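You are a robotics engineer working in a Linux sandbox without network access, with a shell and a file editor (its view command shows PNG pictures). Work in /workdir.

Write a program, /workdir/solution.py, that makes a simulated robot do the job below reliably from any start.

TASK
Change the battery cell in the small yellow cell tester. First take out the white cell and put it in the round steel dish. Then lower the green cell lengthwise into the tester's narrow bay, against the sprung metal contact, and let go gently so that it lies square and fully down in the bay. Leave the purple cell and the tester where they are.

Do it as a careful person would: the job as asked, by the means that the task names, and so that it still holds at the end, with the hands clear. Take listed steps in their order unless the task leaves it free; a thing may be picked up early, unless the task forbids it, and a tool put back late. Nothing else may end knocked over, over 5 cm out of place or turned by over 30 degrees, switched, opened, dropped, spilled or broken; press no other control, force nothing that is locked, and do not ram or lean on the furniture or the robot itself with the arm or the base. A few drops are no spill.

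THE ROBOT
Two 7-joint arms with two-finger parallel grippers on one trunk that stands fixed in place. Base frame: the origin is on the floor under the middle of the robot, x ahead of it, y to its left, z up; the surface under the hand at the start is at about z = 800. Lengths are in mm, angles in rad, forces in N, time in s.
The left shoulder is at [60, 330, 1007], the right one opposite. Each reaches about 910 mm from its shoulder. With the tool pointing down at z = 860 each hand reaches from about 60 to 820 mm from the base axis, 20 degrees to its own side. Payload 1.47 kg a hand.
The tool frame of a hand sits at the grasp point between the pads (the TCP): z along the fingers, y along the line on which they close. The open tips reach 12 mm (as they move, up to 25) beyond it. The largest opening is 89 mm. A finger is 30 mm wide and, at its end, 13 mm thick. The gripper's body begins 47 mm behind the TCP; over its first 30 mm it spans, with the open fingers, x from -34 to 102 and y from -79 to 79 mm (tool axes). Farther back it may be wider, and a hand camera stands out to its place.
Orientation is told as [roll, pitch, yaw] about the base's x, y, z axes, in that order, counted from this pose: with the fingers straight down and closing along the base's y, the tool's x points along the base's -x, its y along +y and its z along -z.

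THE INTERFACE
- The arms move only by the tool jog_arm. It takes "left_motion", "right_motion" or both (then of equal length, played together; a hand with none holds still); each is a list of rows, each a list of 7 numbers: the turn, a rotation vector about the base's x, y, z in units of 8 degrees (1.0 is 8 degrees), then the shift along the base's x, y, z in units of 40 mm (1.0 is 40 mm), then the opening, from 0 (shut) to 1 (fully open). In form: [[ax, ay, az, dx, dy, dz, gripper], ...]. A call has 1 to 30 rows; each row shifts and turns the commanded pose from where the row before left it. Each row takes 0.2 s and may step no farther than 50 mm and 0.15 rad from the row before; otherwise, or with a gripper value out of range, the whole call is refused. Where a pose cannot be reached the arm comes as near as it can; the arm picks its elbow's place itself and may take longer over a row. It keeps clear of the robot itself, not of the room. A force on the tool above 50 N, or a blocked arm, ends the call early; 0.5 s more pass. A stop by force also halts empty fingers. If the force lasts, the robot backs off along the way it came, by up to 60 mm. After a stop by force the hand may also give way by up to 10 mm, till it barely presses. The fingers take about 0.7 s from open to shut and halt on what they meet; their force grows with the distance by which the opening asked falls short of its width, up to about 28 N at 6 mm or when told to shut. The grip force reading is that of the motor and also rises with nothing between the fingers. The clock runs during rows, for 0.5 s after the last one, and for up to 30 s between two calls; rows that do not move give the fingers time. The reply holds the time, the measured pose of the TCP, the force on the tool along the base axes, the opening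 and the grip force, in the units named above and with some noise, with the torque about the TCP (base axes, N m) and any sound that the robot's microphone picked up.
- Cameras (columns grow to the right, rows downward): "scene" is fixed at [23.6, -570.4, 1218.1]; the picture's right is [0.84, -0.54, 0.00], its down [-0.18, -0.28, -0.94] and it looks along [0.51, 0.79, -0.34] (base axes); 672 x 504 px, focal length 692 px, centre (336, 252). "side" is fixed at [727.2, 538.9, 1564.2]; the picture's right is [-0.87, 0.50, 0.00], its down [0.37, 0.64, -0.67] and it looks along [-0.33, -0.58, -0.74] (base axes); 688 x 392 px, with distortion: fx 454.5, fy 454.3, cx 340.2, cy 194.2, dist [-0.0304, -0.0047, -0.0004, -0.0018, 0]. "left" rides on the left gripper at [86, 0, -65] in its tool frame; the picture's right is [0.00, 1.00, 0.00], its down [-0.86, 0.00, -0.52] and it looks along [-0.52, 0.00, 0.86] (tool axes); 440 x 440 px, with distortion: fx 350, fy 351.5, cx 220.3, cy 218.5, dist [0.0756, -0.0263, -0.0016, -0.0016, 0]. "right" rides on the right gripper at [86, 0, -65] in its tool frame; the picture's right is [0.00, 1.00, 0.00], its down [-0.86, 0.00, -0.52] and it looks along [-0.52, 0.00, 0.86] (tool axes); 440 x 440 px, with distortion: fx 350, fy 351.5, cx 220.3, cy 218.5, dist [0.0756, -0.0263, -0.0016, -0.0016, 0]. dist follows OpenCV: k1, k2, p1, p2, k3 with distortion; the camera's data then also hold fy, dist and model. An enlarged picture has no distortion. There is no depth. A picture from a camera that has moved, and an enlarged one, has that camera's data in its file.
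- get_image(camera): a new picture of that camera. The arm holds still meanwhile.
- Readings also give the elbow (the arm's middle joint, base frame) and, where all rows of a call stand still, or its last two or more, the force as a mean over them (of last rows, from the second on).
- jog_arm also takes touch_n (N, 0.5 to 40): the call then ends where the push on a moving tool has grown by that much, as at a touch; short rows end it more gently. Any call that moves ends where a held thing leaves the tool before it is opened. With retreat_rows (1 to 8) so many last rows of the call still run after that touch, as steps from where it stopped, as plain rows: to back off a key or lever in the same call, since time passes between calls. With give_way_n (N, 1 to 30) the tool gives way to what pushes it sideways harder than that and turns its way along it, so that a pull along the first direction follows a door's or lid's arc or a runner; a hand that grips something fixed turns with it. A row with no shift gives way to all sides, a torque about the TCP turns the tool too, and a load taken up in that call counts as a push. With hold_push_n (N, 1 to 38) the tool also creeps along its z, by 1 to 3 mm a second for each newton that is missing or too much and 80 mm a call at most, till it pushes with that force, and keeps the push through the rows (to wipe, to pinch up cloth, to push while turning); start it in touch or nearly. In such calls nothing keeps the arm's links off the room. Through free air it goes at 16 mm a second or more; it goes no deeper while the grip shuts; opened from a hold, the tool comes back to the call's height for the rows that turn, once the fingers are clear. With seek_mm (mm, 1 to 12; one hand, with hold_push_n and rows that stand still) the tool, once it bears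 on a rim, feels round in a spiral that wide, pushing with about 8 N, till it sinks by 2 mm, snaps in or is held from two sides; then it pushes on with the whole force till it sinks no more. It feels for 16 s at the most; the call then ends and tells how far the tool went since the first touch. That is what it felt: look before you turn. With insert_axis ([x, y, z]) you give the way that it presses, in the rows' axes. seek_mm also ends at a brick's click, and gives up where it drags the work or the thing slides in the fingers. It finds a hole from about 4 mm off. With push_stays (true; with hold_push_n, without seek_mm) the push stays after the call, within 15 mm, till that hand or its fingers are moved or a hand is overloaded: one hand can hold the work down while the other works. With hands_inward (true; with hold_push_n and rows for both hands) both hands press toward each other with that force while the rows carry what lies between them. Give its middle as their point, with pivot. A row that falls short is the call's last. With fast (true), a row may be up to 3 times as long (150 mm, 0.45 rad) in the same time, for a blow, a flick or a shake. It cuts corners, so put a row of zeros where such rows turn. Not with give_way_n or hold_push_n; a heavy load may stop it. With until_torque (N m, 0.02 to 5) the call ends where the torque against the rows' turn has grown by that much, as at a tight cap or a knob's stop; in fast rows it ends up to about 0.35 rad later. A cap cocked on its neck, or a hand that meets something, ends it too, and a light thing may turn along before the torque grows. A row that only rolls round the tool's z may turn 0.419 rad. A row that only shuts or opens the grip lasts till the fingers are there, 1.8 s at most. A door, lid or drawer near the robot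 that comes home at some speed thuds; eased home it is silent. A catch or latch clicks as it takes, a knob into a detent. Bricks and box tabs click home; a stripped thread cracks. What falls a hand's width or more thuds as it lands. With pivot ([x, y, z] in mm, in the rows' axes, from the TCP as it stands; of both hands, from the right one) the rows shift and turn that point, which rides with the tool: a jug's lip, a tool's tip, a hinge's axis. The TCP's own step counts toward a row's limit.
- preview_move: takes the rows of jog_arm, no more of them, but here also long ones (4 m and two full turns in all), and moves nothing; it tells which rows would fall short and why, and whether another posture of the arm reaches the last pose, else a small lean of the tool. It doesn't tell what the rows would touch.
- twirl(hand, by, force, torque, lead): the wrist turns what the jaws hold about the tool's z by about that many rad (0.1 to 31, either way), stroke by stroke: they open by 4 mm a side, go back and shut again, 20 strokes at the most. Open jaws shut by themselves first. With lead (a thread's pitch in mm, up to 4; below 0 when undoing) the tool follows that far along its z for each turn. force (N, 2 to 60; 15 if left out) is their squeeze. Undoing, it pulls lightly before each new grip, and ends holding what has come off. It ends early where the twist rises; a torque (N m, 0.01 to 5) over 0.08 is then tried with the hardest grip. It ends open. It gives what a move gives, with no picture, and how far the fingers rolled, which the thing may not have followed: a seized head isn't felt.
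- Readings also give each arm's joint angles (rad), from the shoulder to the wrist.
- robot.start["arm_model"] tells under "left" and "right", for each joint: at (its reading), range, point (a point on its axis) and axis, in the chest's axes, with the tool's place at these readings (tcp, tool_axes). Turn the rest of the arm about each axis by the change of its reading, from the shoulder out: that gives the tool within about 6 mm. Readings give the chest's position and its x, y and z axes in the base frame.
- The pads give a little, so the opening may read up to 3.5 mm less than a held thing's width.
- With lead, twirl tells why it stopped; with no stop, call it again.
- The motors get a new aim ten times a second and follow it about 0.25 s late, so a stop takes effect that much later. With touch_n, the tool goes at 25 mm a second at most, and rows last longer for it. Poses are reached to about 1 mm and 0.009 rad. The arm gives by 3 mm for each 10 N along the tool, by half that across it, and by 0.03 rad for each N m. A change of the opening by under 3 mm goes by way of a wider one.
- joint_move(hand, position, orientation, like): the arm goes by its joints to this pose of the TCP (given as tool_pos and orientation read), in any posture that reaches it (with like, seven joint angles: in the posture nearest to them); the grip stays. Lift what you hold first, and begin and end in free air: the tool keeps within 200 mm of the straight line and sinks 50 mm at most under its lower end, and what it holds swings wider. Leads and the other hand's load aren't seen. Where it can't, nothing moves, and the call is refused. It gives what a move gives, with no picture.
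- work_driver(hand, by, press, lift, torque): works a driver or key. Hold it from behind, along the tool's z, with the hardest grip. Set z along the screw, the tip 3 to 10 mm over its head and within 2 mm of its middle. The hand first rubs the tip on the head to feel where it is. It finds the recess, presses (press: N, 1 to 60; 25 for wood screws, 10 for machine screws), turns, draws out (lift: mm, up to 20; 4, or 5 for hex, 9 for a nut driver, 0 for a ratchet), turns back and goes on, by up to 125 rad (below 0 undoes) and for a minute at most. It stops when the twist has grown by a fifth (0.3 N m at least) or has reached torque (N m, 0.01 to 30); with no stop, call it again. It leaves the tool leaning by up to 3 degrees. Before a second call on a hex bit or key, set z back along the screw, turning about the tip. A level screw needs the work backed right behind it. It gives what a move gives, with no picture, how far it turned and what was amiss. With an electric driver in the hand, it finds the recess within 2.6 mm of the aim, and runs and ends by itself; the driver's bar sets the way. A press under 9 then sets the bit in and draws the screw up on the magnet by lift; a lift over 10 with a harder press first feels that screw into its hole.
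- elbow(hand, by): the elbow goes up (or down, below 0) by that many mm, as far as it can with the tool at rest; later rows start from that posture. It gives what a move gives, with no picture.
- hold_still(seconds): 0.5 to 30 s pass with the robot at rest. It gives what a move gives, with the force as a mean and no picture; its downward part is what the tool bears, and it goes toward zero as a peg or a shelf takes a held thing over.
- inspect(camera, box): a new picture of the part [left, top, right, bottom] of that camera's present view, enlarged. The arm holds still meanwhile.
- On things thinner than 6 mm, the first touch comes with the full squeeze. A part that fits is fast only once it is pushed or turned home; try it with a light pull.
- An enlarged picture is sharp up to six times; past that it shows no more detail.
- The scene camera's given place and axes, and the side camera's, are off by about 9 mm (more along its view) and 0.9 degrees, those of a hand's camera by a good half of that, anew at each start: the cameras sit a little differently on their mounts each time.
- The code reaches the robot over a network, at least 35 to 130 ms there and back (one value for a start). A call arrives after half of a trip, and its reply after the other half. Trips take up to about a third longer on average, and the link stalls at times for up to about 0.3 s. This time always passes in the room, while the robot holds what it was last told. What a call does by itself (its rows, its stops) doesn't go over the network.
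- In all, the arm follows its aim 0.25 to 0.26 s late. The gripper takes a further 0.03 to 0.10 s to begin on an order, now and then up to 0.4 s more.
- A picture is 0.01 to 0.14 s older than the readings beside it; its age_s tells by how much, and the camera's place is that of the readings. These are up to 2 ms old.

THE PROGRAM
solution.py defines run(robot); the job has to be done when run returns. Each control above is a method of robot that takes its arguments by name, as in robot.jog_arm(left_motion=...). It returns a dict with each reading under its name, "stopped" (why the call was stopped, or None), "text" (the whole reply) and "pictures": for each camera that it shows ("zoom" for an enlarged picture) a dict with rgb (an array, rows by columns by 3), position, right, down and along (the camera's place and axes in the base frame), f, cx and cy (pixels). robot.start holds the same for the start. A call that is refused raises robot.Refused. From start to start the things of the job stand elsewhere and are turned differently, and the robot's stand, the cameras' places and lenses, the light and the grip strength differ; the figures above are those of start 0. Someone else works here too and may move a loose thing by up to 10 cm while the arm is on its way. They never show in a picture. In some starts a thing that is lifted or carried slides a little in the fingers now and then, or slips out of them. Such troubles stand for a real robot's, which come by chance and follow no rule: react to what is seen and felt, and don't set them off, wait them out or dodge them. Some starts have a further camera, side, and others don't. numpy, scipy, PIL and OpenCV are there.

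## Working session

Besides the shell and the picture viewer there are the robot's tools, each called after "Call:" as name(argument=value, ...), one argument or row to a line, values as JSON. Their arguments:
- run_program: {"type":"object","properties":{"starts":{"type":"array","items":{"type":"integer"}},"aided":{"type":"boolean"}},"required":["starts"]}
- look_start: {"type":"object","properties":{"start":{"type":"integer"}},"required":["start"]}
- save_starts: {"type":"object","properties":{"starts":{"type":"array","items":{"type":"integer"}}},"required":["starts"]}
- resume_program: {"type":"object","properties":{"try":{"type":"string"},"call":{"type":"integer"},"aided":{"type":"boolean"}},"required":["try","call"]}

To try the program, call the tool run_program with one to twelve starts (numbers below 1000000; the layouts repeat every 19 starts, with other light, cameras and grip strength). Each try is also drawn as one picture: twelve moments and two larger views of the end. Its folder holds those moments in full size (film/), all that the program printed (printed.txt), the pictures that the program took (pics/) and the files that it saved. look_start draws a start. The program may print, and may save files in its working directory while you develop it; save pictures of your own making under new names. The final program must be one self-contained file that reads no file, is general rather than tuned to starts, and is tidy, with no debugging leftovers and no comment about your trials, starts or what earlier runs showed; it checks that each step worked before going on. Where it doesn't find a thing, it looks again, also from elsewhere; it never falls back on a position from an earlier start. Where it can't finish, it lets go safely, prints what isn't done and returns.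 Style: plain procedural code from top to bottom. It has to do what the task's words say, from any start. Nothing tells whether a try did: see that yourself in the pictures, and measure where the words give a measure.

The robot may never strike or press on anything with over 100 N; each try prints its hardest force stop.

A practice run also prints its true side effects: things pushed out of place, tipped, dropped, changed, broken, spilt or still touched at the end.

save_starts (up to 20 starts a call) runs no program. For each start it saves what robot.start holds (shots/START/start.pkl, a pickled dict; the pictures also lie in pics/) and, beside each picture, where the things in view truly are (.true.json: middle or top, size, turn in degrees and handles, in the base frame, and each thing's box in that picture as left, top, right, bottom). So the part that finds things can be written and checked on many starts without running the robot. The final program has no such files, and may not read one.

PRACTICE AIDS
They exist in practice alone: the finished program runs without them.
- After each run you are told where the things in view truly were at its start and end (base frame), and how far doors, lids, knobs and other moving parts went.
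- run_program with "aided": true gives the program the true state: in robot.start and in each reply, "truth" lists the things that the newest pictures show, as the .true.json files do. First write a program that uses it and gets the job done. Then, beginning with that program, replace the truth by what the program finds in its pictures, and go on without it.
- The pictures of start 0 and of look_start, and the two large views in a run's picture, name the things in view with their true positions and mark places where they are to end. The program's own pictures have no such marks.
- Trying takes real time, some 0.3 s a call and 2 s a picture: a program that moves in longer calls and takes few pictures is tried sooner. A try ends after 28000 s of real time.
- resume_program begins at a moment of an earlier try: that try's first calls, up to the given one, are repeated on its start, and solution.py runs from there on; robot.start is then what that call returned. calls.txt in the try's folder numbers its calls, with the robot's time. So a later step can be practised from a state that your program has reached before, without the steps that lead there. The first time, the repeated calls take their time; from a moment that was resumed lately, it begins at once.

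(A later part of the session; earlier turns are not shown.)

```bash
cd /workdir && ls && ls dev && wc -l src/* && cat src/a_head.py src/b_see.py
```

```text
__pycache__
dev
mk.sh
mont.py
pics
runs
shots
solution.py
src
start0
tr.py
ba0.py
ba1.py
ba2.py
ba3.py
ba4.py
clean_v1.py
collect.py
exp_back.py
exp_cal.py
exp_dish.py
exp_drop.py
exp_press.py
exp_reach.py
exp_redo.py
exp_shape.py
exp_white.py
kin.py
lib0.py
lib1.py
mock.py
off.py
off2.py
p_motion.py
p_see.py
show.py
showtag.py
simcal.py
src_v1
t1.py
t10.py
t11.py
t12.py
t13.py
t2.py
t3.py
t4.py
t5.py
t9.py
t_all.py
t_ba.py
t_ba2.py
t_cell.py
t_cell2.py
t_cell3.py
t_col.py
t_dish.py
t_spot.py
tile.py
wrap.py
zooms.py
  137 src/a_head.py
  287 src/b_see.py
  329 src/c_move.py
  213 src/d_task.py
  966 total
"""Change the cell in the yellow tester, with the left arm and its hand camera.

Lengths are in mm and angles in degrees. A pose of the hand is [x, y, z, roll, pitch, yaw].
"""
from types import SimpleNamespace

import cv2
import numpy as np
from scipy.interpolate import RegularGridInterpolator
from scipy.ndimage import map_coordinates
from scipy.optimize import least_squares
from scipy.spatial import cKDTree
from scipy.spatial.transform import Rotation

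UP = np.array([0.0, 0.0, 1.0])
RAISE = np.array([0.0, 0.0, 1.0, 0.0, 0.0, 0.0])
ATTEMPTS = 15

# The left arm and its hand.
SHOULDER = np.array([60.0, 330.0, 1007.0])
WRIST_BACK, WRIST_ASIDE, ARM_REACH = 247.0, 76.0, 640.0
ELBOW_OUT_JOINTS = [0.6, 0.2, -0.1, 1.5, 0.0, 1.6, -2.4]
LEAST_YAW = -15.0
RIGHT_HAND_REST = np.array([330.0, -380.0, 1100.0])
TOOL_AT_ZERO = np.diag([-1.0, 1.0, -1.0])
CAMERA_PLACE = np.array([86.5, 0.0, -65.5])
CAMERA_AXES = np.array([[0, 1, 0], [-0.856, 0, -0.517], [-0.517, 0, 0.856]])
PICTURE = 440
FULL_OPENING = 89.0
FINGER_HALF_WIDTH, FINGER_THICKNESS, FINGERTIP = 15.0, 13.0, 25.3
# Points on the outline of the open fingers, their links, the hand's body and its camera, in the tool's axes.
HAND_OUTLINE = np.array([(x, side * y, z) for side in (-1, 1) for x, y, z in [
    (0, 57, 10), (0, 87, -50), (0, 87, -85), (37, 52, -45), (-37, 52, -45), (37, 52, -140), (-37, 52, -140),
    (-57, 15, -80), (70, 15, -80), (108, 15, -55)]])
# A held cell's axis lies this far beyond the TCP; with less than the least depth the tips land on the bay's rails.
GRIP_DEPTH, LEAST_DEPTH = 23.0, 22.3

# Grasps by the sides and by the ends, best first: turn against the cell, offset of the cell along the tool's x,
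# opening, and depth of the cell's axis beyond the TCP.
SIDE_GRASPS = [(0, 0, 30, GRIP_DEPTH)] + [(0, offset, 22, GRIP_DEPTH) for offset in (0, 12, -12, 24, -24)]
END_GRASPS = [(turn, offset, 60, 20.0) for turn in (90, 75, 105) for offset in (0, 6, -6, 11, -11)]
GRASPS = [(turn + back, *rest) for turn, *rest in SIDE_GRASPS + END_GRASPS for back in (0, 180)]
# Views of the tester for calibrating the camera: yaw, tilt, distance, and how far to its side the camera aims.
CALIBRATION_VIEWS = [(10, 0, 280, 0), (10, -25, 170, 0), (10, -18, 170, 50), (90, 0, 170, 55), (90, 0, 170, -55),
                     (90, 40, 170, 0), (170, 30, 170, 50), (170, 30, 170, -50)]

# The bench, the height allowed for large things on it, heights of the TCP, and a grid of places to search.
BENCH, TALL = 800.0, 180.0
OVER_TESTER_HEIGHT, CARRY_HEIGHT, FREE_HEIGHT = 70.0, 88.0, 200.0
SURVEY_STEP = 1.5
SEARCH_GRID = [(540, 50), (420, -60), (440, 210), (620, -70), (620, 280), (330, 80), (720, 130)]

# The cells. Stations run along the axis toward the + end; a part is (colour weights, from, to).
CELL_RADIUS, CELL_HALF = 7.05, 25.2
LABEL_START, LABEL_END, BAND_END = -24.2, 14.7, 23.1
GREEN = SimpleNamespace(name="green", parts=[((-1, 1, 0), LABEL_START, LABEL_END), ((-0.3, 0, 1), LABEL_END, BAND_END)])
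WHITE = SimpleNamespace(name="white", parts=[((-0.5, 0, 1), -23.9, 23.9)])

# The tester: across the bay, along it from the fixed + contact, and above the deck.
DECK = 16.0
CASE_MIDDLE, CASE_HALF = np.array([-9.2, 25.7, 0.0]), np.array([37.5, 45.0])
DISPLAY_MIDDLE, DISPLAY_SIZE = np.array([-31.2, 40.6, 1.75]), np.array([16.15, 44.15, 0.0])
DISPLAY_CORNERS = np.array([[-1, -1, 0], [-1, 1, 0], [1, 1, 0], [1, -1, 0]]) * DISPLAY_SIZE / 2
DISPLAY_COLOUR = np.array([1.0, 1.08, 1.01])
CONTACTS = np.array([(u, v, 0.0) for u in range(-10, 11, 2) for v in (-3, 0, 48, 52, 56, 60, 62)])
SEAT = np.array([0.0, CELL_HALF, CELL_RADIUS])
BAY_VIEW = np.array([0.0, 42.0, 0.0])
# The way of the + nub into the bay: gap to the fixed contact, height, and slope of the cell.
NUB_APPROACH = [(3.5, 25, 18), (3.5, 10, 18), (0.3, 10, 18)]
NUB_SWING = [(0, 10, 16), (-0.4, 9.8, 14), (-0.8, 9.5, 12), (-0.8, 9.3, 10), (-0.6, 9.1, 8), (0, 9, 6),
             (0.4, 8.8, 4), (0.6, 8.6, 2), (0.6, 8.5, 0)]
NUB_DOWN = [(0.6, 2, 0)]

# The dish, above the bench.
DISH_RADIUS, DISH_RIM, DISH_FLOOR, DISH_FLOOR_RADIUS = 73.5, 42.0, 14.0, 55.0


# ---------------------------------------------------------------- geometry

def heading(yaw):
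    return np.array([np.cos(np.radians(yaw)), np.sin(np.radians(yaw)), 0.0])


def bearing(vector):
    return np.degrees(np.arctan2(vector[1], vector[0]))


def tool_axes(angles):
    return Rotation.from_euler("xyz", angles, degrees=True).as_matrix() @ TOOL_AT_ZERO


def tester_axes(tester):
    """A tester pose is the foot of its fixed contact and its turn; these are its axes as rows."""
    return np.array([heading(tester[3]), heading(tester[3] + 90), UP])


def from_tester(tester, points):
    return tester[:3] + points @ tester_axes(tester)


def to_tester(tester, points):
    return (points - tester[:3]) @ tester_axes(tester).T


def mounted(view, mount):
    """The view with its camera placed by a correction of the mount: a shift and a turn."""
    view = SimpleNamespace(**vars(view))
    view.origin = view.place + view.axes @ (CAMERA_PLACE + mount[:3])
    view.rows = CAMERA_AXES @ (view.axes @ Rotation.from_rotvec(mount[3:]).as_matrix()).T
    return view


def project(view, points):
    seen = (points - view.origin) @ view.rows.T
    return view.centre + view.f * seen[..., :2] / np.maximum(seen[..., 2:], 1.0)


def on_plane(view, pixels, height):
    flat = (pixels - view.centre) / view.f
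    rays = np.concatenate([flat, np.ones_like(flat[..., :1])], axis=-1) @ view.rows
    return view.origin + rays * (height - view.origin[2]) / np.minimum(rays[..., 2:], -0.05)


def in_picture(pixels):
    return (pixels.min(axis=-1) > 3) & (pixels.max(axis=-1) < PICTURE - 4)


def level_grid(middle, half, step):
    ticks = np.arange(-half, half + step / 2, step)
    x, y = np.meshgrid(ticks, ticks)
    return middle + np.dstack([x, y, 0 * x])


def cell_surface(middle, axis, front, stations, angles):
    """Points on a cell's side at these stations and angles round from the direction `front`."""
    ring = np.cos(angles)[..., None] * front + np.sin(angles)[..., None] * np.cross(axis, front)
    return middle + stations[..., None] * axis + CELL_RADIUS * ring


# ---------------------------------------------------------------- reading pictures

def colours_at(view, points):
    """Red, green and blue that the picture shows at a grid of points."""
    pixels = project(view, points).astype(np.float32)
    return np.moveaxis(cv2.remap(view.rgb, pixels, None, cv2.INTER_LINEAR, borderMode=cv2.BORDER_REPLICATE), 2, 0)


def edge_offsets(image, pixels, normals, reach):
    """Along each outward normal: where the image falls most steeply, and how steeply."""
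    steps = np.arange(-reach, reach + 0.1, 0.25)
    probes = pixels[:, None] + steps[:, None] * normals[:, None]
    values = map_coordinates(image, [probes[..., 1], probes[..., 0]], order=1, mode="nearest")
    fall = -np.gradient(values, 0.25, axis=1)
    strength = fall.max(axis=1)
    near = np.abs(steps - steps[fall.argmax(axis=1), None]) < 2.5
    weights = np.clip(fall - 0.4 * strength[:, None], 0, None) * near + 1e-9
    return weights @ steps / weights.sum(axis=1), strength


def morph(image, operation, pixels):
    size = 2 * int(pixels / 2) + 1
    disc = cv2.getStructuringElement(cv2.MORPH_ELLIPSE, (size, size))
    return cv2.morphologyEx(image.astype(np.uint8), operation, disc)


def blobs(mask, least):
    """Pixel lists of the mask's connected parts, largest first."""
    _, labels, stats, _ = cv2.connectedComponentsWithStats(mask.astype(np.uint8), connectivity=4)
    order = 1 + np.argsort(-stats[1:, cv2.CC_STAT_AREA])
    return [np.argwhere(labels == k)[:, ::-1] for k in order if stats[k, cv2.CC_STAT_AREA] >= least]


def footprint(view, pixels, height):
    """Middle, length, width and direction of the rectangle that pixels cover on a level plane."""
    outline = on_plane(view, cv2.convexHull(pixels.astype(np.int32))[:, 0].astype(float), height)
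    middle, (length, width), angle = cv2.minAreaRect(outline[:, :2].astype(np.float32))
    if length < width:
        length, width, angle = width, length, angle + 90
    return np.r_[middle, height], length, width, angle


def spot_case(bot, view):
    """Middle of the tester's yellow case, or None."""
    red, green, blue = np.moveaxis(view.rgb, 2, 0)
    yellow = (blue < 0.58 * green) & (green > 0.55 * red) & (green < 1.02 * red) & (blue < 0.5 * red) & (red > 60)
    for pixels in blobs(morph(morph(yellow, cv2.MORPH_OPEN, 3), cv2.MORPH_CLOSE, 7), 300):
        middle, length, width, _ = footprint(view, pixels, bot.bench + DECK)
        if 55 < length < 140 and 30 < width < 120:
            return middle
    return None


def sharpen_corners(image, corners, reach):
    """Corners of a bright quadrangle from lines fitted to its edges, and how far the edges scatter."""
    lines, scatter = [], 0.0
    for start, end in zip(np.roll(corners, 1, axis=0), corners):
        normal = np.array([end[1] - start[1], start[0] - end[0]]) / np.linalg.norm(end - start)
        normal *= np.sign(normal @ (start - corners.mean(axis=0)))
        pixels = np.linspace(start, end, 40)[4:-4]
        offsets, _ = edge_offsets(image, pixels, np.tile(normal, (len(pixels), 1)), reach)
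        pixels = pixels + offsets[:, None] * normal
        dx, dy, x, y = cv2.fitLine(pixels.astype(np.float32), cv2.DIST_WELSCH, 0.5, 0.01, 0.01).ravel()
        lines.append([-dy, dx, dy * x - dx * y])
        scatter = max(scatter, np.percentile(np.abs((pixels - [x, y]) @ [-dy, dx]), 70))
    crossings = np.cross(lines, np.roll(lines, -1, axis=0))
    return crossings[:, :2] / crossings[:, 2:], scatter


def spot_display(bot, view):
    """The tester's display: its corner pixels, its colour and the tester pose that they give; or None."""
    case = spot_case(bot, view)
    if case is None:
        return None
    height = bot.bench + DECK + DISPLAY_MIDDLE[2]
    red, green, blue = np.moveaxis(view.rgb, 2, 0)
    for level in (110, 150, 80, 190, 55):
        for pixels in blobs((green > 0.9 * red) & (blue > 0.62 * green) & (green > level), 500):
            middle, length, width, angle = footprint(view, pixels, height)
            if not (36 < length < 54 and 12.5 < width < 20 and 10 < np.linalg.norm(middle - case) < 42):
                continue
            turn = angle + (90 if heading(angle + 90) @ (case - middle) > 0 else -90)
            outline = DISPLAY_CORNERS * [width / DISPLAY_SIZE[0], length / DISPLAY_SIZE[1], 0]
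            corners = project(view, from_tester(np.r_[middle, turn], outline))
            for reach in (4, 2.5):
                corners, scatter = sharpen_corners(green, corners, reach)
            if scatter < 0.35 and in_picture(corners).all():
                places = on_plane(view, corners, height)
                turn = bearing(places[1] + places[2] - places[0] - places[3]) - 90
                tester = np.r_[from_tester(np.r_[places.mean(axis=0), turn], -DISPLAY_MIDDLE), turn]
                colour = np.median(view.rgb[pixels[:, 1], pixels[:, 0]], axis=0)
                return SimpleNamespace(view=view, corners=corners, colour=colour, tester=tester)
    return None


def spot_dish(bot, view):
    """Middle of the dish's floor, found as a grey disc with bench round its rim; or None."""
    middle = on_plane(view, view.centre, bot.bench + DISH_RIM)
    grid = level_grid(middle, int(0.9 * np.linalg.norm(view.origin - middle)), 1.0)
    red, _, blue = colours_at(view, grid) + 1
    grey = np.clip((blue / red - bot.bench_tint[1] - 0.07) / 0.05, -1, 1)
    grey *= in_picture(project(view, grid)) & (red > 45)
    radius = np.linalg.norm(level_grid(np.zeros(3), 85, 1.0), axis=2) - DISH_RADIUS
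    inside, rim, outside = (
        cv2.filter2D(grey, -1, zone / zone.sum(), borderType=cv2.BORDER_CONSTANT)
        for zone in (radius < 0, np.abs(radius + 4) < 4, np.abs(radius - 6) < 4))
    best = np.unravel_index(np.argmax(inside + rim - 2 * outside), grey.shape)
    if min(inside[best], rim[best]) < 0.35 or outside[best] > -0.25:
        return None
    return np.r_[grid[best][:2], bot.bench + DISH_FLOOR]


def dish_holds_cell(view, dish):
    """Whether a cell's black print shows on the smooth floor of the dish."""
    step = 0.4
    middle = dish + 12 * UP
    grid = level_grid(middle, 60, step)
    light = colours_at(view, grid).mean(axis=0)
    marks = morph(light, cv2.MORPH_BLACKHAT, 3 / step) > 0.15 * light + 6
    inside = np.linalg.norm(grid - middle, axis=2) < DISH_FLOOR_RADIUS - 5
    return (marks & inside).sum() * step ** 2 > 8


def cell_outline(view, middle, axis, first, last):
    """Pixels on the outline of a cell's side between two stations, and their outward normals."""
    front = view.origin - middle
    front = front - (front @ axis) * axis
    limit = np.arccos(min(0.5, CELL_RADIUS / np.linalg.norm(front)))
    front = front / np.linalg.norm(front)
    arc = np.linspace(-0.75, 0.75, 15) * limit
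    run = np.arange(first + 1.5, last - 1.0, 1.5)
    stations = np.r_[np.full(len(arc), first), np.full(len(arc), last), run, run]
    angles = np.r_[arc, arc, np.full(len(run), -limit), np.full(len(run), limit)]
    on_arc = np.arange(len(angles)) < 2 * len(arc)
    outline, onward, inward = project(view, cell_surface(
        middle, axis, front,
        np.array([stations, stations + 0.1 * ~on_arc, np.where(on_arc, (first + last) / 2, stations)]),
        np.array([angles, angles + 0.01 * on_arc, angles * on_arc])))
    normals = (onward - outline)[:, ::-1] * [1, -1] / np.linalg.norm(onward - outline, axis=1, keepdims=True)
    return outline, normals * np.sign((normals * (outline - inward)).sum(axis=1, keepdims=True))


def fit_cell(views, kind, middle, axis, slack, reaches=(3.0, 1.5, 0.8)):
    """Fit a cell to its edges in the views; slack is how far its height may differ from the guess."""
    side = np.cross(UP, axis)
    swing = np.array([side, np.cross(axis, side)]) / np.linalg.norm(side)
    parts = [(view, view.rgb @ np.float32(colour), first, last) for view in views for colour, first, last in kind.parts]
    scale = views[0].f / np.linalg.norm(views[0].origin - middle)

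    def pose(x):
        turned = axis + x[3:] @ swing / CELL_HALF
        return middle + x[:3], turned / np.linalg.norm(turned)

    def misses(x, edges, normals, clear):
        pixels = np.vstack([cell_outline(view, *pose(x), first, last)[0] for view, _, first, last in parts])
        return np.r_[((pixels - edges) * normals).sum(axis=1)[clear] / scale, 0.3 * x[[2, 4]] / slack]

    x = np.zeros(5)
    for reach in reaches:
        found = []
        for view, image, first, last in parts:
            pixels, normals = cell_outline(view, *pose(x), first, last)
            offsets, strength = edge_offsets(image, pixels, normals, max(3.0, reach * scale))
            found.append((pixels + offsets[:, None] * normals, normals, (strength > 4) & in_picture(pixels)))
        edges, normals, clear = map(np.concatenate, zip(*found))
        fit = least_squares(misses, x, args=(edges, normals, clear), loss="soft_l1", f_scale=reach / 10, max_nfev=12)
        x = fit.x
    cell = SimpleNamespace(match=(np.abs(fit.fun[:-2]) < 0.2 + 0.6 / scale).sum() / len(clear))
    cell.middle, cell.axis = pose(x)
    return cell


def is_green(red, green, blue):
    return (green - red > 0.12 * (green + red) + 4) & (green > 1.12 * blue)


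def over_tester(bot, places):
    return (np.abs(to_tester(bot.tester, places) - CASE_MIDDLE)[..., :2] < CASE_HALF).all(axis=-1)


def resting_height(bot, place):
    """Height of the axis of a cell that lies level at this place."""
    if over_tester(bot, place):
        return bot.bench + DECK + CELL_RADIUS
    if np.linalg.norm((place - bot.dish)[:2]) < DISH_FLOOR_RADIUS:
        return bot.bench + DISH_FLOOR + CELL_RADIUS
    return bot.bench + CELL_RADIUS


def label_masks(view, kind):
    red, green, blue = np.moveaxis(view.rgb, 2, 0)
    if kind is GREEN:
        return [is_green(red, green, blue)]
    pale = (blue > 0.86 * red) & (blue < 1.15 * red) & (np.abs(green - red) < 0.045 * red + 1)
    return [pale & (green > level) for level in (75, 120, 170)]


def on_pale_thing(bot, view, pixels):
    """Whether a patch is the tester's display or a part of the dish."""
    display = to_tester(bot.tester, footprint(view, pixels, bot.bench + DECK)[0]) - DISPLAY_MIDDLE
    dish = footprint(view, pixels, bot.bench + DISH_RIM)[0] - bot.dish
    return np.hypot(*display[:2]) < 4 or np.hypot(*dish[:2]) < DISH_RADIUS + 2


def spot_cells(bot, view, kind, near):
    """Rough middles and axes of the patches that could be this cell's label, nearest first."""
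    _, first, last = kind.parts[0]
    on_deck = bot.bench + DECK + CELL_RADIUS
    scale = view.f / np.linalg.norm(view.origin - on_plane(view, view.centre, on_deck))
    guesses = []
    for mask in label_masks(view, kind):
        solid = morph(morph(mask, cv2.MORPH_CLOSE, 4 * scale), cv2.MORPH_OPEN, 4.5 * scale)
        for pixels in blobs(solid, 90 * scale ** 2):
            height = resting_height(bot, footprint(view, pixels, on_deck)[0])
            middle, length, width, angle = footprint(view, pixels, height)
            axis = heading(angle)
            overhang = CELL_RADIUS * (middle - view.origin) @ axis / (view.origin[2] - height)
            if not (0.6 < length / (last - first + abs(overhang)) < 1.35 and 8 < width < 26):
                continue
            if not in_picture(pixels).all() or kind is WHITE and on_pale_thing(bot, view, pixels):
                continue
            middle = middle - axis * overhang / 2
            if kind is GREEN and silver_at(view, middle, -axis) > silver_at(view, middle, axis):
                axis = -axis
            middle = middle - axis * (first + last) / 2
            if all(np.linalg.norm(middle - other) > 10 for other, _ in guesses):
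                guesses.append((middle, axis))
    return sorted(guesses, key=lambda guess: np.linalg.norm(guess[0] - near))


def silver_at(view, label_middle, way):
    """How much the picture looks like a green cell's silver + band just beyond this end of its label."""
    stations, angles = np.meshgrid(np.linspace(21, 26.5, 6), np.linspace(-0.9, 0.9, 9))
    red, _, blue = colours_at(view, cell_surface(label_middle, way, UP, stations, angles))
    return np.percentile(blue - 0.6 * red, 65)


def label_ends(view, depth):
    """Stations at which the label of a held green cell seems to end, were its axis at this depth; or None."""
    stations, angles = np.meshgrid(np.arange(-42, 30, 0.1), np.linspace(-0.45, 0.45, 9))
    surface = cell_surface(view.place + depth * view.axes[:, 2], view.axes[:, 0], -view.axes[:, 2], stations, angles)
    red, green, blue = colours_at(view, surface)
    label = np.flatnonzero(is_green(red, green, blue).mean(axis=0) > 0.5)
    if len(label) < 100 or label[0] < 15 or label[-1] > stations.shape[1] - 16:
        return None
    rise = np.gradient((green - red).mean(axis=0))
    ends = []
    for index, sign in ((label[0], 1), (label[-1], -1)):
        near = slice(index - 12, index + 13)
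        weights = np.clip(sign * rise[near] - 0.4 * (sign * rise[near]).max(), 1e-9, None)
        ends.append(weights @ stations[0, near] / weights.sum())
    return np.array(ends)


def survey(bot, view, middle, half):
    """A grid on the bench round a place, where the view shows bare wood, and where the tester and the dish stand."""
    grid = level_grid(np.r_[middle[:2], bot.bench], half, SURVEY_STEP)
    red, green, blue = colours_at(view, grid) + 1
    greener, bluer = green / red - bot.bench_tint[0], blue / red - bot.bench_tint[1]
    tinted = (greener > 0.08) | (greener < -0.15) | (bluer > 0.09)
    dark = red < 0.28 * np.median(view.rgb[..., 0])
    bare = (morph(tinted | dark, cv2.MORPH_OPEN, 3) == 0) & in_picture(project(view, grid))
    return grid, bare, over_tester(bot, grid) | (np.linalg.norm((grid - bot.dish)[..., :2], axis=2) < DISH_RADIUS + 14)


def clutter(bot, view, middle, half):
    """Points of the bench round a place that aren't free."""
    grid, bare, known = survey(bot, view, middle, half)
    return grid[known | ~bare]


def is_surrounded_by_bench(bot, view, place):
    """Whether little but bench, tester and dish is round a place, so that it is no part of another appliance."""
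    _, bare, known = survey(bot, view, place, 45)
    return np.mean(bare | known) > 0.6


def map_tall_things(bot, view, middle):
    """A function of places on the bench: their distance from the large things in the view, below 0 inside them."""
    grid, bare, known = survey(bot, view, middle, 180)
    taken = morph(~(bare | known) & in_picture(project(view, grid)), cv2.MORPH_CLOSE, 28 / SURVEY_STEP)
    large = morph(morph(taken, cv2.MORPH_OPEN, 48 / SURVEY_STEP), cv2.MORPH_DILATE, 20 / SURVEY_STEP) & taken
    outside, inside = (SURVEY_STEP * cv2.distanceTransform(mask, cv2.DIST_L2, 5) for mask in (1 - large, large))
    distance = np.minimum(outside, 200.0) - inside
    return RegularGridInterpolator((grid[0, :, 0], grid[:, 0, 1]), distance.T, bounds_error=False, fill_value=200)
```

```bash
cd /workdir && cat src/c_move.py src/d_task.py
```

```text
# ---------------------------------------------------------------- moving the hand

def note_reading(bot, reply):
    bot.measured = np.r_[reply["left_tool_pos"], np.degrees(reply["left_orientation"])]
    bot.measured[5] = bot.pose[5] + (bot.measured[5] - bot.pose[5] + 180) % 360 - 180
    bot.width = reply["left_gripper_width"]


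def holding(bot):
    return bot.opening == 0 and bot.width > 8


def facing(yaw, tilt=0.0):
    """Angles of the hand, with the yaw in the range that the wrist covers; a tilt below 0 lowers the camera's side."""
    return np.array([0.0, tilt, (yaw - LEAST_YAW) % 360 + LEAST_YAW])


def overreach(pose):
    """How much farther from the shoulder the wrist would be than the arm can take it."""
    wrist = (pose[:3] - SHOULDER) @ tool_axes(pose[3:]) - [0, 0, WRIST_BACK]
    return max(0.0, np.hypot(np.hypot(*wrist[:2]) - WRIST_ASIDE, wrist[2]) - ARM_REACH)


def aim(point, target, angles, roll=True, pitch=True, least_lean=0):
    """Pose that puts a point of the tool on a target; it leans toward the shoulder where the reach demands it."""
    inward = heading(bearing(SHOULDER - target))
    bend = np.array([roll * -heading(angles[2] + 90) @ inward, pitch * heading(angles[2]) @ inward, 0])
    for lean in range(least_lean, 40):
        pose = np.r_[target - tool_axes(angles + lean * bend) @ point, angles + lean * bend]
        if not overreach(pose):
            break
    return pose


def hand_room(bot, pose):
    """How far the hand at this pose stays from the large things round the cell that was examined last."""
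    points = pose[:3] + HAND_OUTLINE @ tool_axes(pose[3:]).T
    return np.maximum(bot.tall_things(points[:, :2]), points[:, 2] - bot.bench - TALL).min()


def follow(bot, poses, step=30.0, rest=2, **options):
    """Take the hand through poses in steps of this length; whether it got to the last one."""
    path = [bot.pose]
    for pose in poses:
        change = pose - path[-1]
        count = np.ceil(max(1, np.linalg.norm(change[:3]) / step, np.linalg.norm(change[3:]) / 6.6))
        path.extend(np.linspace(path[-1], pose, int(count) + 1)[1:])
    path.extend(path[-1:] * rest)
    for first in range(1, len(path), 30):
        rows = []
        for pose in path[first:first + 30]:
            turn = Rotation.from_matrix(tool_axes(pose[3:]) @ tool_axes(bot.pose[3:]).T).as_rotvec(degrees=True)
            rows.append(np.r_[turn / 8, (pose - bot.pose)[:3] / 40, bot.opening / FULL_OPENING].round(6).tolist())
            bot.pose = pose
        reply = bot.robot.jog_arm(left_motion=rows, **options)
        note_reading(bot, reply)
        miss = bot.measured - bot.pose
        if reply["stopped"] or np.linalg.norm(miss) > 6:
            bot.pose = bot.measured
            if reply["stopped"] and not options and "left the tool" not in reply["stopped"]:
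                raise RuntimeError("the arm met an obstacle")
            return False
    if rest and np.linalg.norm(reply["left_ft_force"]) < 1.5:
        # The robot's own aim isn't reported: keep the reckoning of it close to the readings.
        bot.pose = bot.pose + miss * [0.3, 0.3, 0.3, 0.2, 0.2, 0.2]
    return True


def set_opening(bot, opening):
    bot.opening = opening
    follow(bot, [bot.pose], rest=3)


def trim(bot, pose):
    """Nudge the hand, which moves in steps of about 1 mm, until it reads close to a pose."""
    for _ in range(8):
        miss = (pose - bot.measured)[:3]
        if np.hypot(*miss[:2]) <= 1.0 and abs(miss[2]) <= 0.4:
            return
        follow(bot, [bot.pose + np.r_[0.5 * miss, 0, 0, 0]], rest=0)


def glide(bot, poses, step, **options):
    """Go straight from pose to pose, leaning on the way where the reach demands it."""
    way = [bot.pose]
    for pose in poses:
        change = pose - way[-1]
        count = 1 + int(max(np.linalg.norm(change[:3]) / 90, np.linalg.norm(change[3:]) / 19.5))
        way.extend(np.linspace(way[-1], pose, count + 1)[1:])
    return follow(bot, [aim(np.zeros(3), between[:3], between[3:]) for between in way[1:]], step, **options)


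def no_lower(pose, height):
    return pose + RAISE * max(0.0, height - pose[2])


def carry(bot, pose):
    """Lift the held cell clear and take it, in the same motion, to a pose or to the carrying height above it."""
    clear = bot.bench + (OVER_TESTER_HEIGHT if over_tester(bot, bot.pose[:3]) else CARRY_HEIGHT)
    lift = [no_lower(bot.pose, height) for height in np.arange(clear, bot.pose[2] + 3, -10)[::-1]]
    return glide(bot, lift + [no_lower(pose, bot.bench + CARRY_HEIGHT)], 20)


def travel(bot, pose):
    """Go to a pose over the things on the bench; an empty hand opens fully on the way and feels its way down."""
    if holding(bot):
        return carry(bot, pose)
    far = np.hypot(*(pose - bot.pose)[:2]) > 60 or abs(pose[5] - bot.pose[5]) > 30
    clear = bot.bench + (FREE_HEIGHT if far else OVER_TESTER_HEIGHT)
    if bot.pose[2] < clear - 5:
        glide(bot, [no_lower(bot.pose, clear)], 20)
    bot.opening = FULL_OPENING
    if far and not glide(bot, [no_lower(pose, clear)], 30):
        return False
    if far and pose[2] >= clear or glide(bot, [pose], 10, touch_n=4):
        return True
    glide(bot, [bot.pose + 15 * RAISE], 10)
    return False


def lower(bot, pose, slow):
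    """Feel the way down to a pose, slowly over the last stretch; whether it got there without a touch."""
    return (follow(bot, [pose + slow * RAISE], step=4, rest=0, touch_n=2.5)
            and follow(bot, [pose], step=1.5, touch_n=2.5))


def release(bot):
    set_opening(bot, bot.width + 9)
    follow(bot, [bot.pose + 30 * RAISE], step=8)


def get_ready(bot):
    """Take the right hand out of the way, and the left arm into a posture in which the wrist can turn all round."""
    way = RIGHT_HAND_REST - bot.robot.start["right_tool_pos"]
    count = int(np.linalg.norm(way) / 30) + 1
    bot.robot.jog_arm(right_motion=[[0, 0, 0, *(way / count / 40).tolist(), 1]] * count)
    for x, y in SEARCH_GRID:
        bot.pose = viewpoint(np.array([x, y, bot.bench]), 10, 12, 380)
        try:
            reply = bot.robot.joint_move(hand="left", position=bot.pose[:3].tolist(),
                                         orientation=np.radians(bot.pose[3:]).tolist(), like=ELBOW_OUT_JOINTS)
        except bot.robot.Refused:
            continue
        note_reading(bot, reply)
        bot.pose = bot.measured
        return
    note_reading(bot, bot.robot.start)
    bot.pose = bot.measured


# ---------------------------------------------------------------- looking

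def viewpoint(target, yaw, tilt, distance):
    """Pose from which the camera has a target in the middle of its picture."""
    return aim(CAMERA_PLACE + distance * CAMERA_AXES[2], target, facing(yaw, tilt))


def look(bot, target, half):
    """A view, free of distortion and colour cast, of what lies within `half` of a target."""
    lens = bot.robot.start["pictures"]["left"]
    view = mounted(SimpleNamespace(place=bot.measured[:3], axes=tool_axes(bot.measured[3:]), f=lens["f"],
                                   centre=np.array([lens["cx"], lens["cy"]])), bot.mount)
    size = int(min(PICTURE, 2 * half * view.f / np.linalg.norm(target - view.origin)))
    left, top = np.clip(project(view, target) - size / 2, 0, PICTURE - size).astype(int).tolist()
    picture = bot.robot.inspect(camera="left", box=[left, top, left + size, top + size])["pictures"]["zoom"]
    view.f, view.centre = picture["f"], np.array([picture["cx"], picture["cy"]])
    balanced = np.minimum(picture["rgb"] / bot.white, 255 / bot.white.max())
    view.rgb = cv2.GaussianBlur(balanced.astype(np.float32), (0, 0), 0.8)
    return view


def look_at(bot, target, yaw, tilt, distance, half):
    travel(bot, viewpoint(target, yaw, tilt, distance))
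    return look(bot, target, half)


def search_plan(bot, last_seen):
    """Places and yaws for wide views: where a thing was last seen, then all over the bench, each from two sides."""
    places = [np.array([x, y, bot.bench]) for x, y in SEARCH_GRID]
    first = places.pop(0) if last_seen is None else np.r_[last_seen[:2], bot.bench]
    places.sort(key=lambda place: np.linalg.norm(place - first))
    return [(first, 10), (first, 90)] + [(place, yaw) for yaw in (10, 90) for place in places]


def find_tester(bot):
    """Look round for the tester and note roughly how it lies; the wide view that showed it."""
    for place, yaw in search_plan(bot, bot.tester):
        overview = look_at(bot, place, yaw, 12, 380, 380)
        case = spot_case(bot, overview)
        display = None if case is None else spot_display(bot, look_at(bot, case, yaw, 0, 280, 100))
        if display:
            bot.tester = display.tester
            return overview
    raise RuntimeError("the tester wasn't found")


def corner_misses(unknowns, displays):
    corners = from_tester(unknowns[6:], DISPLAY_MIDDLE + DISPLAY_CORNERS)
    return np.ravel([project(mounted(display.view, unknowns[:6]), corners) - display.corners for display in displays])


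def calibrate(bot):
    """Find the tester and, from views of its display, the camera's mount, the bench's height and the colour cast."""
    for _ in range(3):
        overview = find_tester(bot)
        displays = []
        for yaw, tilt, distance, aside in CALIBRATION_VIEWS:
            case = from_tester(bot.tester, CASE_MIDDLE)
            travel(bot, viewpoint(case + aside * heading(yaw + 90), yaw, tilt, distance))
            display = spot_display(bot, look(bot, case, 62))
            if display:
                displays.append(display)
                bot.tester = display.tester
        if len(displays) < 5:
            continue
        fit = least_squares(corner_misses, np.r_[bot.mount, bot.tester], args=(displays,), x_scale="jac")
        if np.sqrt(np.mean(fit.fun ** 2)) < 1.5:
            bot.mount, bot.tester, bot.bench = fit.x[:6], fit.x[6:], fit.x[8] - DECK
            bot.white = np.median([display.colour / display.colour[0] for display in displays], axis=0) / DISPLAY_COLOUR
            colours = overview.rgb.reshape(-1, 3) / bot.white + 1
            bot.bench_tint = np.median(colours[:, 1:] / colours[:, :1], axis=0)
            return
    raise RuntimeError("the views of the tester don't agree")


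def look_at_bay(bot, tilt):
    return look_at(bot, from_tester(bot.tester, BAY_VIEW), bot.tester[3] + 90, tilt, 165, 62)


def measure_tester(bot):
    """Measure the tester's pose afresh for the cell in the hand, and look round for it if it has gone."""
    for _ in range(3):
        for tilt in (0, 10, -8):
            display = spot_display(bot, look_at_bay(bot, tilt))
            if not holding(bot):
                return
            if display:
                moved = np.linalg.norm((display.tester - bot.tester)[:2])
                bot.tester = display.tester
                if moved < 8:
                    return
        find_tester(bot)
    raise RuntimeError("the tester couldn't be measured")


def find_dish(bot):
    for place, yaw in search_plan(bot, bot.dish):
        dish = spot_dish(bot, look_at(bot, place, yaw, 12, 380, 380))
        dish = None if dish is None else spot_dish(bot, look_at(bot, dish, 90, 10, 240, 240))
        if dish is not None:
            bot.dish = dish
            return
    raise RuntimeError("the dish wasn't found")


def measure_dish(bot, yaw, tilt, distance):
    """Measure the dish's place afresh from above it, and look round for it if it has gone; the view of it."""
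    for _ in range(4):
        view = look_at(bot, bot.dish, yaw, tilt, distance, 105)
        dish = spot_dish(bot, view)
        if dish is None:
            find_dish(bot)
            continue
        moved, bot.dish = np.linalg.norm(dish - bot.dish), dish
        if moved < 8:
            return view
    raise RuntimeError("the dish couldn't be measured")


def look_closely(bot, target, yaw, tilt, half):
    """A view from close by, or from above the large things where they leave the hand no room."""
    for distance in (167, 310, 380):
        if hand_room(bot, viewpoint(target, yaw, tilt, distance)) > 12:
            break
    return look_at(bot, target, yaw, tilt, distance, half)


def examine(bot, kind, middle, axis):
    """Survey the bench round a cell, then measure it from above and along its axis; None if it isn't there."""
    bot.overview = look_at(bot, middle, 10, 12, 310, 310)
    bot.tall_things = map_tall_things(bot, bot.overview, middle)
    yaw = bearing(-axis) if kind is GREEN else (bearing(axis) - LEAST_YAW) % 180 + LEAST_YAW
    above = look_closely(bot, middle, yaw, 25, 66)
    guesses = spot_cells(bot, above, kind, middle)
    if not guesses:
        return None
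    cell = fit_cell([above], kind, *guesses[0], 0.02)
    if kind is WHITE and cell.axis @ heading(yaw) > 0:
        cell.axis = -cell.axis
    along = look_closely(bot, cell.middle, bearing(-cell.axis), 0, 62)
    cell = fit_cell([above, along], kind, cell.middle, cell.axis, 10, (6, 3, 1.5, 0.8))
    height = cell.middle[2] - resting_height(bot, cell.middle)
    if cell.match < 0.5 or height < -3:
        return None
    level = abs(height) < 1.5 and abs(cell.axis[2]) < 0.06
    if level:
        cell = fit_cell([along], kind, cell.middle - height * UP, heading(bearing(cell.axis)), 0.02, (1.5, 0.8))
    cell.level, cell.view = level, above
    return cell


def find_cell(bot, kind):
    """Look for a cell, first where it was last seen or held, and measure it."""
    for place, yaw in search_plan(bot, bot.last_place.get(kind.name)):
        overview = look_at(bot, place, yaw, 12, 310, 310)
        for middle, axis in spot_cells(bot, overview, kind, place)[:5]:
            cell = is_surrounded_by_bench(bot, overview, middle) and examine(bot, kind, middle, axis)
            if cell:
                bot.last_place[kind.name] = cell.middle
                return cell
    raise RuntimeError(f"the {kind.name} cell wasn't found")


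def label_in_hand(bot, depth):
    label = bot.measured[:3] + tool_axes(bot.measured[3:]) @ [-4, 0, depth - CELL_RADIUS]
    return label_ends(look(bot, label, 40), depth)


def place_in_hand(bot, grip):
    """The held cell's middle in the tool's axes, from how its label has moved since the grasp; or None."""
    ends = label_in_hand(bot, grip.middle[2]) if holding(bot) else None
    if ends is None:
        return None
    camera = CAMERA_PLACE + bot.mount[:3]
    nearer = np.ptp(grip.ends) / np.ptp(ends)
    seen = camera + nearer * ([ends[1], 0, grip.middle[2] - CELL_RADIUS] - camera)
    return np.array([grip.middle[0] + seen[0] - grip.ends[1], 0, seen[2] + CELL_RADIUS])


# ---------------------------------------------------------------- handling the cells

def obstacles_round(bot, cell):
    """Points round a cell that the fingertips have to keep off."""
    points = from_tester(bot.tester, CONTACTS)
    if resting_height(bot, cell.middle) > bot.bench + CELL_RADIUS:
        return points
    taken = clutter(bot, cell.view, cell.middle, 54)
    along, across, _ = np.abs((taken - cell.middle) @ tool_axes([0, 0, bearing(cell.axis)])).T
    return np.vstack([points, taken[(along > CELL_HALF + 5) | (across > CELL_RADIUS + 2.5)]])


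def finger_room(pose, depth, opening, obstacles, floor):
    """How far the fingertips stay from the obstacles, less by how much a lean takes them under the floor."""
    axes, half_span = tool_axes(pose[3:]), opening / 2 + FINGER_THICKNESS
    tips = pose[:3] + (depth + FINGERTIP - GRIP_DEPTH) * axes[:, 2]
    x, y, _ = np.abs((obstacles - tips) @ tool_axes([0, 0, pose[5]])).T
    lowest = tips[2] - np.abs(axes[2, :2]) @ [FINGER_HALF_WIDTH, half_span]
    return min(np.maximum(x - FINGER_HALF_WIDTH, y - half_span).min(), 3) - 1.5 * max(0, floor - lowest)


def choose_grasp(bot, cell):
    """The best of the grasps not yet in vain here that leaves fingers and hand room, and the pose for it."""
    obstacles = obstacles_round(bot, cell)
    target = np.r_[cell.middle[:2], resting_height(bot, cell.middle)]
    in_vain = [grasp for grasp, place in bot.failed_grasps if np.linalg.norm(place - cell.middle) < 6]
    choices = []
    for rank, grasp in enumerate(GRASPS):
        turn, offset, opening, depth = grasp
        for lean in (0, 8, 15, 22):
            pose = aim([offset, 0, depth], target, facing(bearing(-cell.axis) + turn), roll=False, least_lean=lean)
            room = finger_room(pose, depth, opening, obstacles, target[2] - CELL_RADIUS)
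            room += 0.6 * min(hand_room(bot, pose), 12) - overreach(pose)
            choices.append((room - 0.2 * abs(pose[4]) - 8 * in_vain.count(grasp) - 0.05 * rank, grasp, pose))
    merit, grasp, pose = max(choices, key=lambda choice: choice[0])
    if merit < -15:
        raise RuntimeError("the cell lies where the hand can't get at it")
    return grasp, pose


def grasp_cell(bot, kind):
    """Find a cell and shut the fingers on it; how it is gripped, or None."""
    cell = find_cell(bot, kind)
    grasp, pose = choose_grasp(bot, cell)
    if travel(bot, no_lower(pose, pose[2] + 53)):
        set_opening(bot, grasp[2])
        free = lower(bot, pose + 0.5 * RAISE, 5)
        if free:
            trim(bot, pose)
        middle = (cell.middle - bot.measured[:3]) @ tool_axes(bot.measured[3:]) * [1, 0, 1]
        if middle[2] < FINGERTIP - 0.5:
            set_opening(bot, 0)
            if holding(bot):
                plain = grasp[:2] == (0, 0) and abs(pose[4]) < 2
                return SimpleNamespace(middle=middle, square=free and cell.level and plain)
            set_opening(bot, grasp[2])
    bot.failed_grasps.append((grasp, cell.middle))
    return None


def set_down(bot, place):
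    """Lower the held cell onto a surface at this place and let go; whether it met the surface there."""
    pose = aim([0, 0, GRIP_DEPTH + CELL_RADIUS], place, bot.pose[3:] * UP)
    if not carry(bot, pose) or lower(bot, pose - 8 * RAISE, 14):
        return False
    if not holding(bot) or bot.measured[2] > pose[2] + 20:
        return False
    release(bot)
    return True


def set_aside(bot):
    """Lay the held cell on the nearest stretch of bare bench."""
    middle = on_plane(bot.overview, bot.overview.centre, bot.bench)
    places = level_grid(middle, 130, 10).reshape(-1, 3)
    room, _ = cKDTree(clutter(bot, bot.overview, middle, 190)).query(places)
    room = np.minimum(np.minimum(room, 60), bot.tall_things(places[:, :2]) - 60)
    way = np.linalg.norm(places - bot.measured[:3], axis=1) + 0.6 * np.linalg.norm(places - SHOULDER, axis=1)
    if not set_down(bot, places[np.argmax(room - 0.03 * way)]) and holding(bot):
        raise RuntimeError("there is no room to lay the cell down")


def move_white_to_dish(bot):
    """Carry the white cell to the dish until it is seen lying there."""
    bot.last_place["white"] = from_tester(bot.tester, SEAT)
    for _ in range(ATTEMPTS):
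        if not grasp_cell(bot, WHITE):
            continue
        for _ in range(3):
            if holding(bot) and carry(bot, viewpoint(bot.dish, 90, 0, 165)):
                measure_dish(bot, 90, 0, 165)
                if holding(bot):
                    set_down(bot, bot.dish)
        if holding(bot):
            raise RuntimeError("the dish's floor wasn't reached")
        bot.last_place["white"] = bot.measured[:3]
        if any(dish_holds_cell(measure_dish(bot, yaw, 20, 200), bot.dish) for yaw in (90, 10)):
            return
    raise RuntimeError("the white cell couldn't be moved")


def nub_poses(bot, middle, steps):
    """Poses of the hand that take the + nub of the held cell through these steps into the bay."""
    return [aim(middle + [CELL_HALF, 0, 0], from_tester(bot.tester, np.array([0, gap, height])),
                facing(bot.tester[3] + 90, -slope), pitch=False) for gap, height, slope in steps]


def press_home(bot):
    """Press the cell down into the bay, lightly, with the shut fingertips."""
    seat = from_tester(bot.tester, SEAT)
    pose = aim([0, 0, FINGERTIP + CELL_RADIUS], seat, facing(bot.tester[3] + 90), pitch=False)
    if travel(bot, pose + 35 * RAISE):
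        set_opening(bot, 0)
        if follow(bot, [pose + 10 * RAISE], step=4, rest=0, touch_n=4):
            follow(bot, [pose - 4 * RAISE], step=0.6, touch_n=6)
        follow(bot, [pose + 35 * RAISE], step=8)


def lower_into_bay(bot, grip):
    """Set the + end at the fixed contact, swing the - end down the sprung one, and let go once the cell is down."""
    if not carry(bot, viewpoint(from_tester(bot.tester, BAY_VIEW), bot.tester[3] + 90, 0, 165)):
        return
    measure_tester(bot)
    if not holding(bot) or not follow(bot, nub_poses(bot, grip.middle, NUB_APPROACH[:1]), step=10):
        return
    middle = place_in_hand(bot, grip)
    if middle is None or np.abs(middle - [0, 0, GRIP_DEPTH]).max() > 3.5:
        return
    if (follow(bot, nub_poses(bot, middle, NUB_APPROACH), step=3, touch_n=4)
            and follow(bot, nub_poses(bot, middle, NUB_SWING), step=3, touch_n=6)):
        follow(bot, nub_poses(bot, middle, NUB_DOWN), step=0.5, touch_n=2.5)
        if holding(bot):
            release(bot)
            bot.left_proud = middle[2] < LEAST_DEPTH


def ends_in_bay(bot):
    """The two ends of the green cell's axis in the tester's axes, or None if it doesn't lie along the bay."""
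    views = [look_at_bay(bot, 0)]
    display = spot_display(bot, views[0])
    if display:
        bot.tester = display.tester
    seat = from_tester(bot.tester, SEAT)
    views += [look_at(bot, seat, bot.tester[3] + yaw, tilt, 165, 50) for yaw, tilt in ((90, 25), (10, -12))]
    cell = fit_cell(views, GREEN, seat, -heading(bot.tester[3] + 90), 10, (6, 3, 1.5, 0.8))
    ends = to_tester(bot.tester, cell.middle + np.outer([1, -1], CELL_HALF * cell.axis))
    inside = (np.abs(ends - SEAT + [[0, CELL_HALF, 0], [0, -CELL_HALF, 0]]) < [3.5, 3, 8]).all()
    return ends if cell.match > 0.6 and inside else None


def green_is_seated(bot):
    """Look whether the cell lies square and fully down in the bay; press it home if it stands proud there."""
    for presses in range(3):
        ends = ends_in_bay(bot)
        if ends is None:
            return False
        if not bot.left_proud and ends[:, 2].max() < CELL_RADIUS + 0.6 + 0.3 * presses:
            return np.ptp(ends[:, 0]) < 3
        press_home(bot)
        bot.left_proud = False
    return False


def fit_for_bay(grip):
    """Whether the grip is square and the label showed in the hand where it was expected."""
    return grip.ends is not None and np.abs(grip.ends - grip.middle[0] - [LABEL_START, LABEL_END]).max() < 2


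def move_green_to_bay(bot):
    """Carry the green cell to the bay until it is seen seated; a poor grip is mended by way of the bench."""
    for _ in range(ATTEMPTS):
        grip = grasp_cell(bot, GREEN)
        if not grip:
            continue
        grip.ends = label_in_hand(bot, grip.middle[2]) if grip.square else None
        if fit_for_bay(grip):
            lower_into_bay(bot, grip)
        if holding(bot):
            set_aside(bot)
        bot.last_place["green"] = bot.measured[:3]
        if np.hypot(*(to_tester(bot.tester, bot.measured[:3]) - SEAT)[:2]) < 30 and green_is_seated(bot):
            return
    raise RuntimeError("the green cell couldn't be seated")


def withdraw(bot):
    """Put down whatever the hand still holds, gently, and take the hand clear."""
    if holding(bot):
        lower(bot, bot.pose + RAISE * (bot.bench + FINGERTIP - bot.pose[2]), 0)
        release(bot)
    travel(bot, viewpoint(np.r_[SEARCH_GRID[0], bot.bench], 10, 12, 380))


def run(robot):
    bot = SimpleNamespace(robot=robot, opening=FULL_OPENING, width=FULL_OPENING, mount=np.zeros(6), white=np.ones(3),
                          bench=BENCH, tester=None, dish=None, last_place={}, failed_grasps=[], left_proud=False)
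    to_do = ["put the white cell in the dish", "seat the green cell in the tester's bay"]
    try:
        get_ready(bot)
        calibrate(bot)
        find_dish(bot)
        move_white_to_dish(bot)
        to_do.pop(0)
        move_green_to_bay(bot)
        print("Done: the white cell is in the dish and the green cell is seated in the bay.")
    except (RuntimeError, ValueError, robot.Refused) as trouble:
        print(f"Not done: {'; '.join(to_do)} ({trouble}).")
    try:
        withdraw(bot)
    except (RuntimeError, robot.Refused) as trouble:
        print(f"Not done: take the hand clear ({trouble}).")
```

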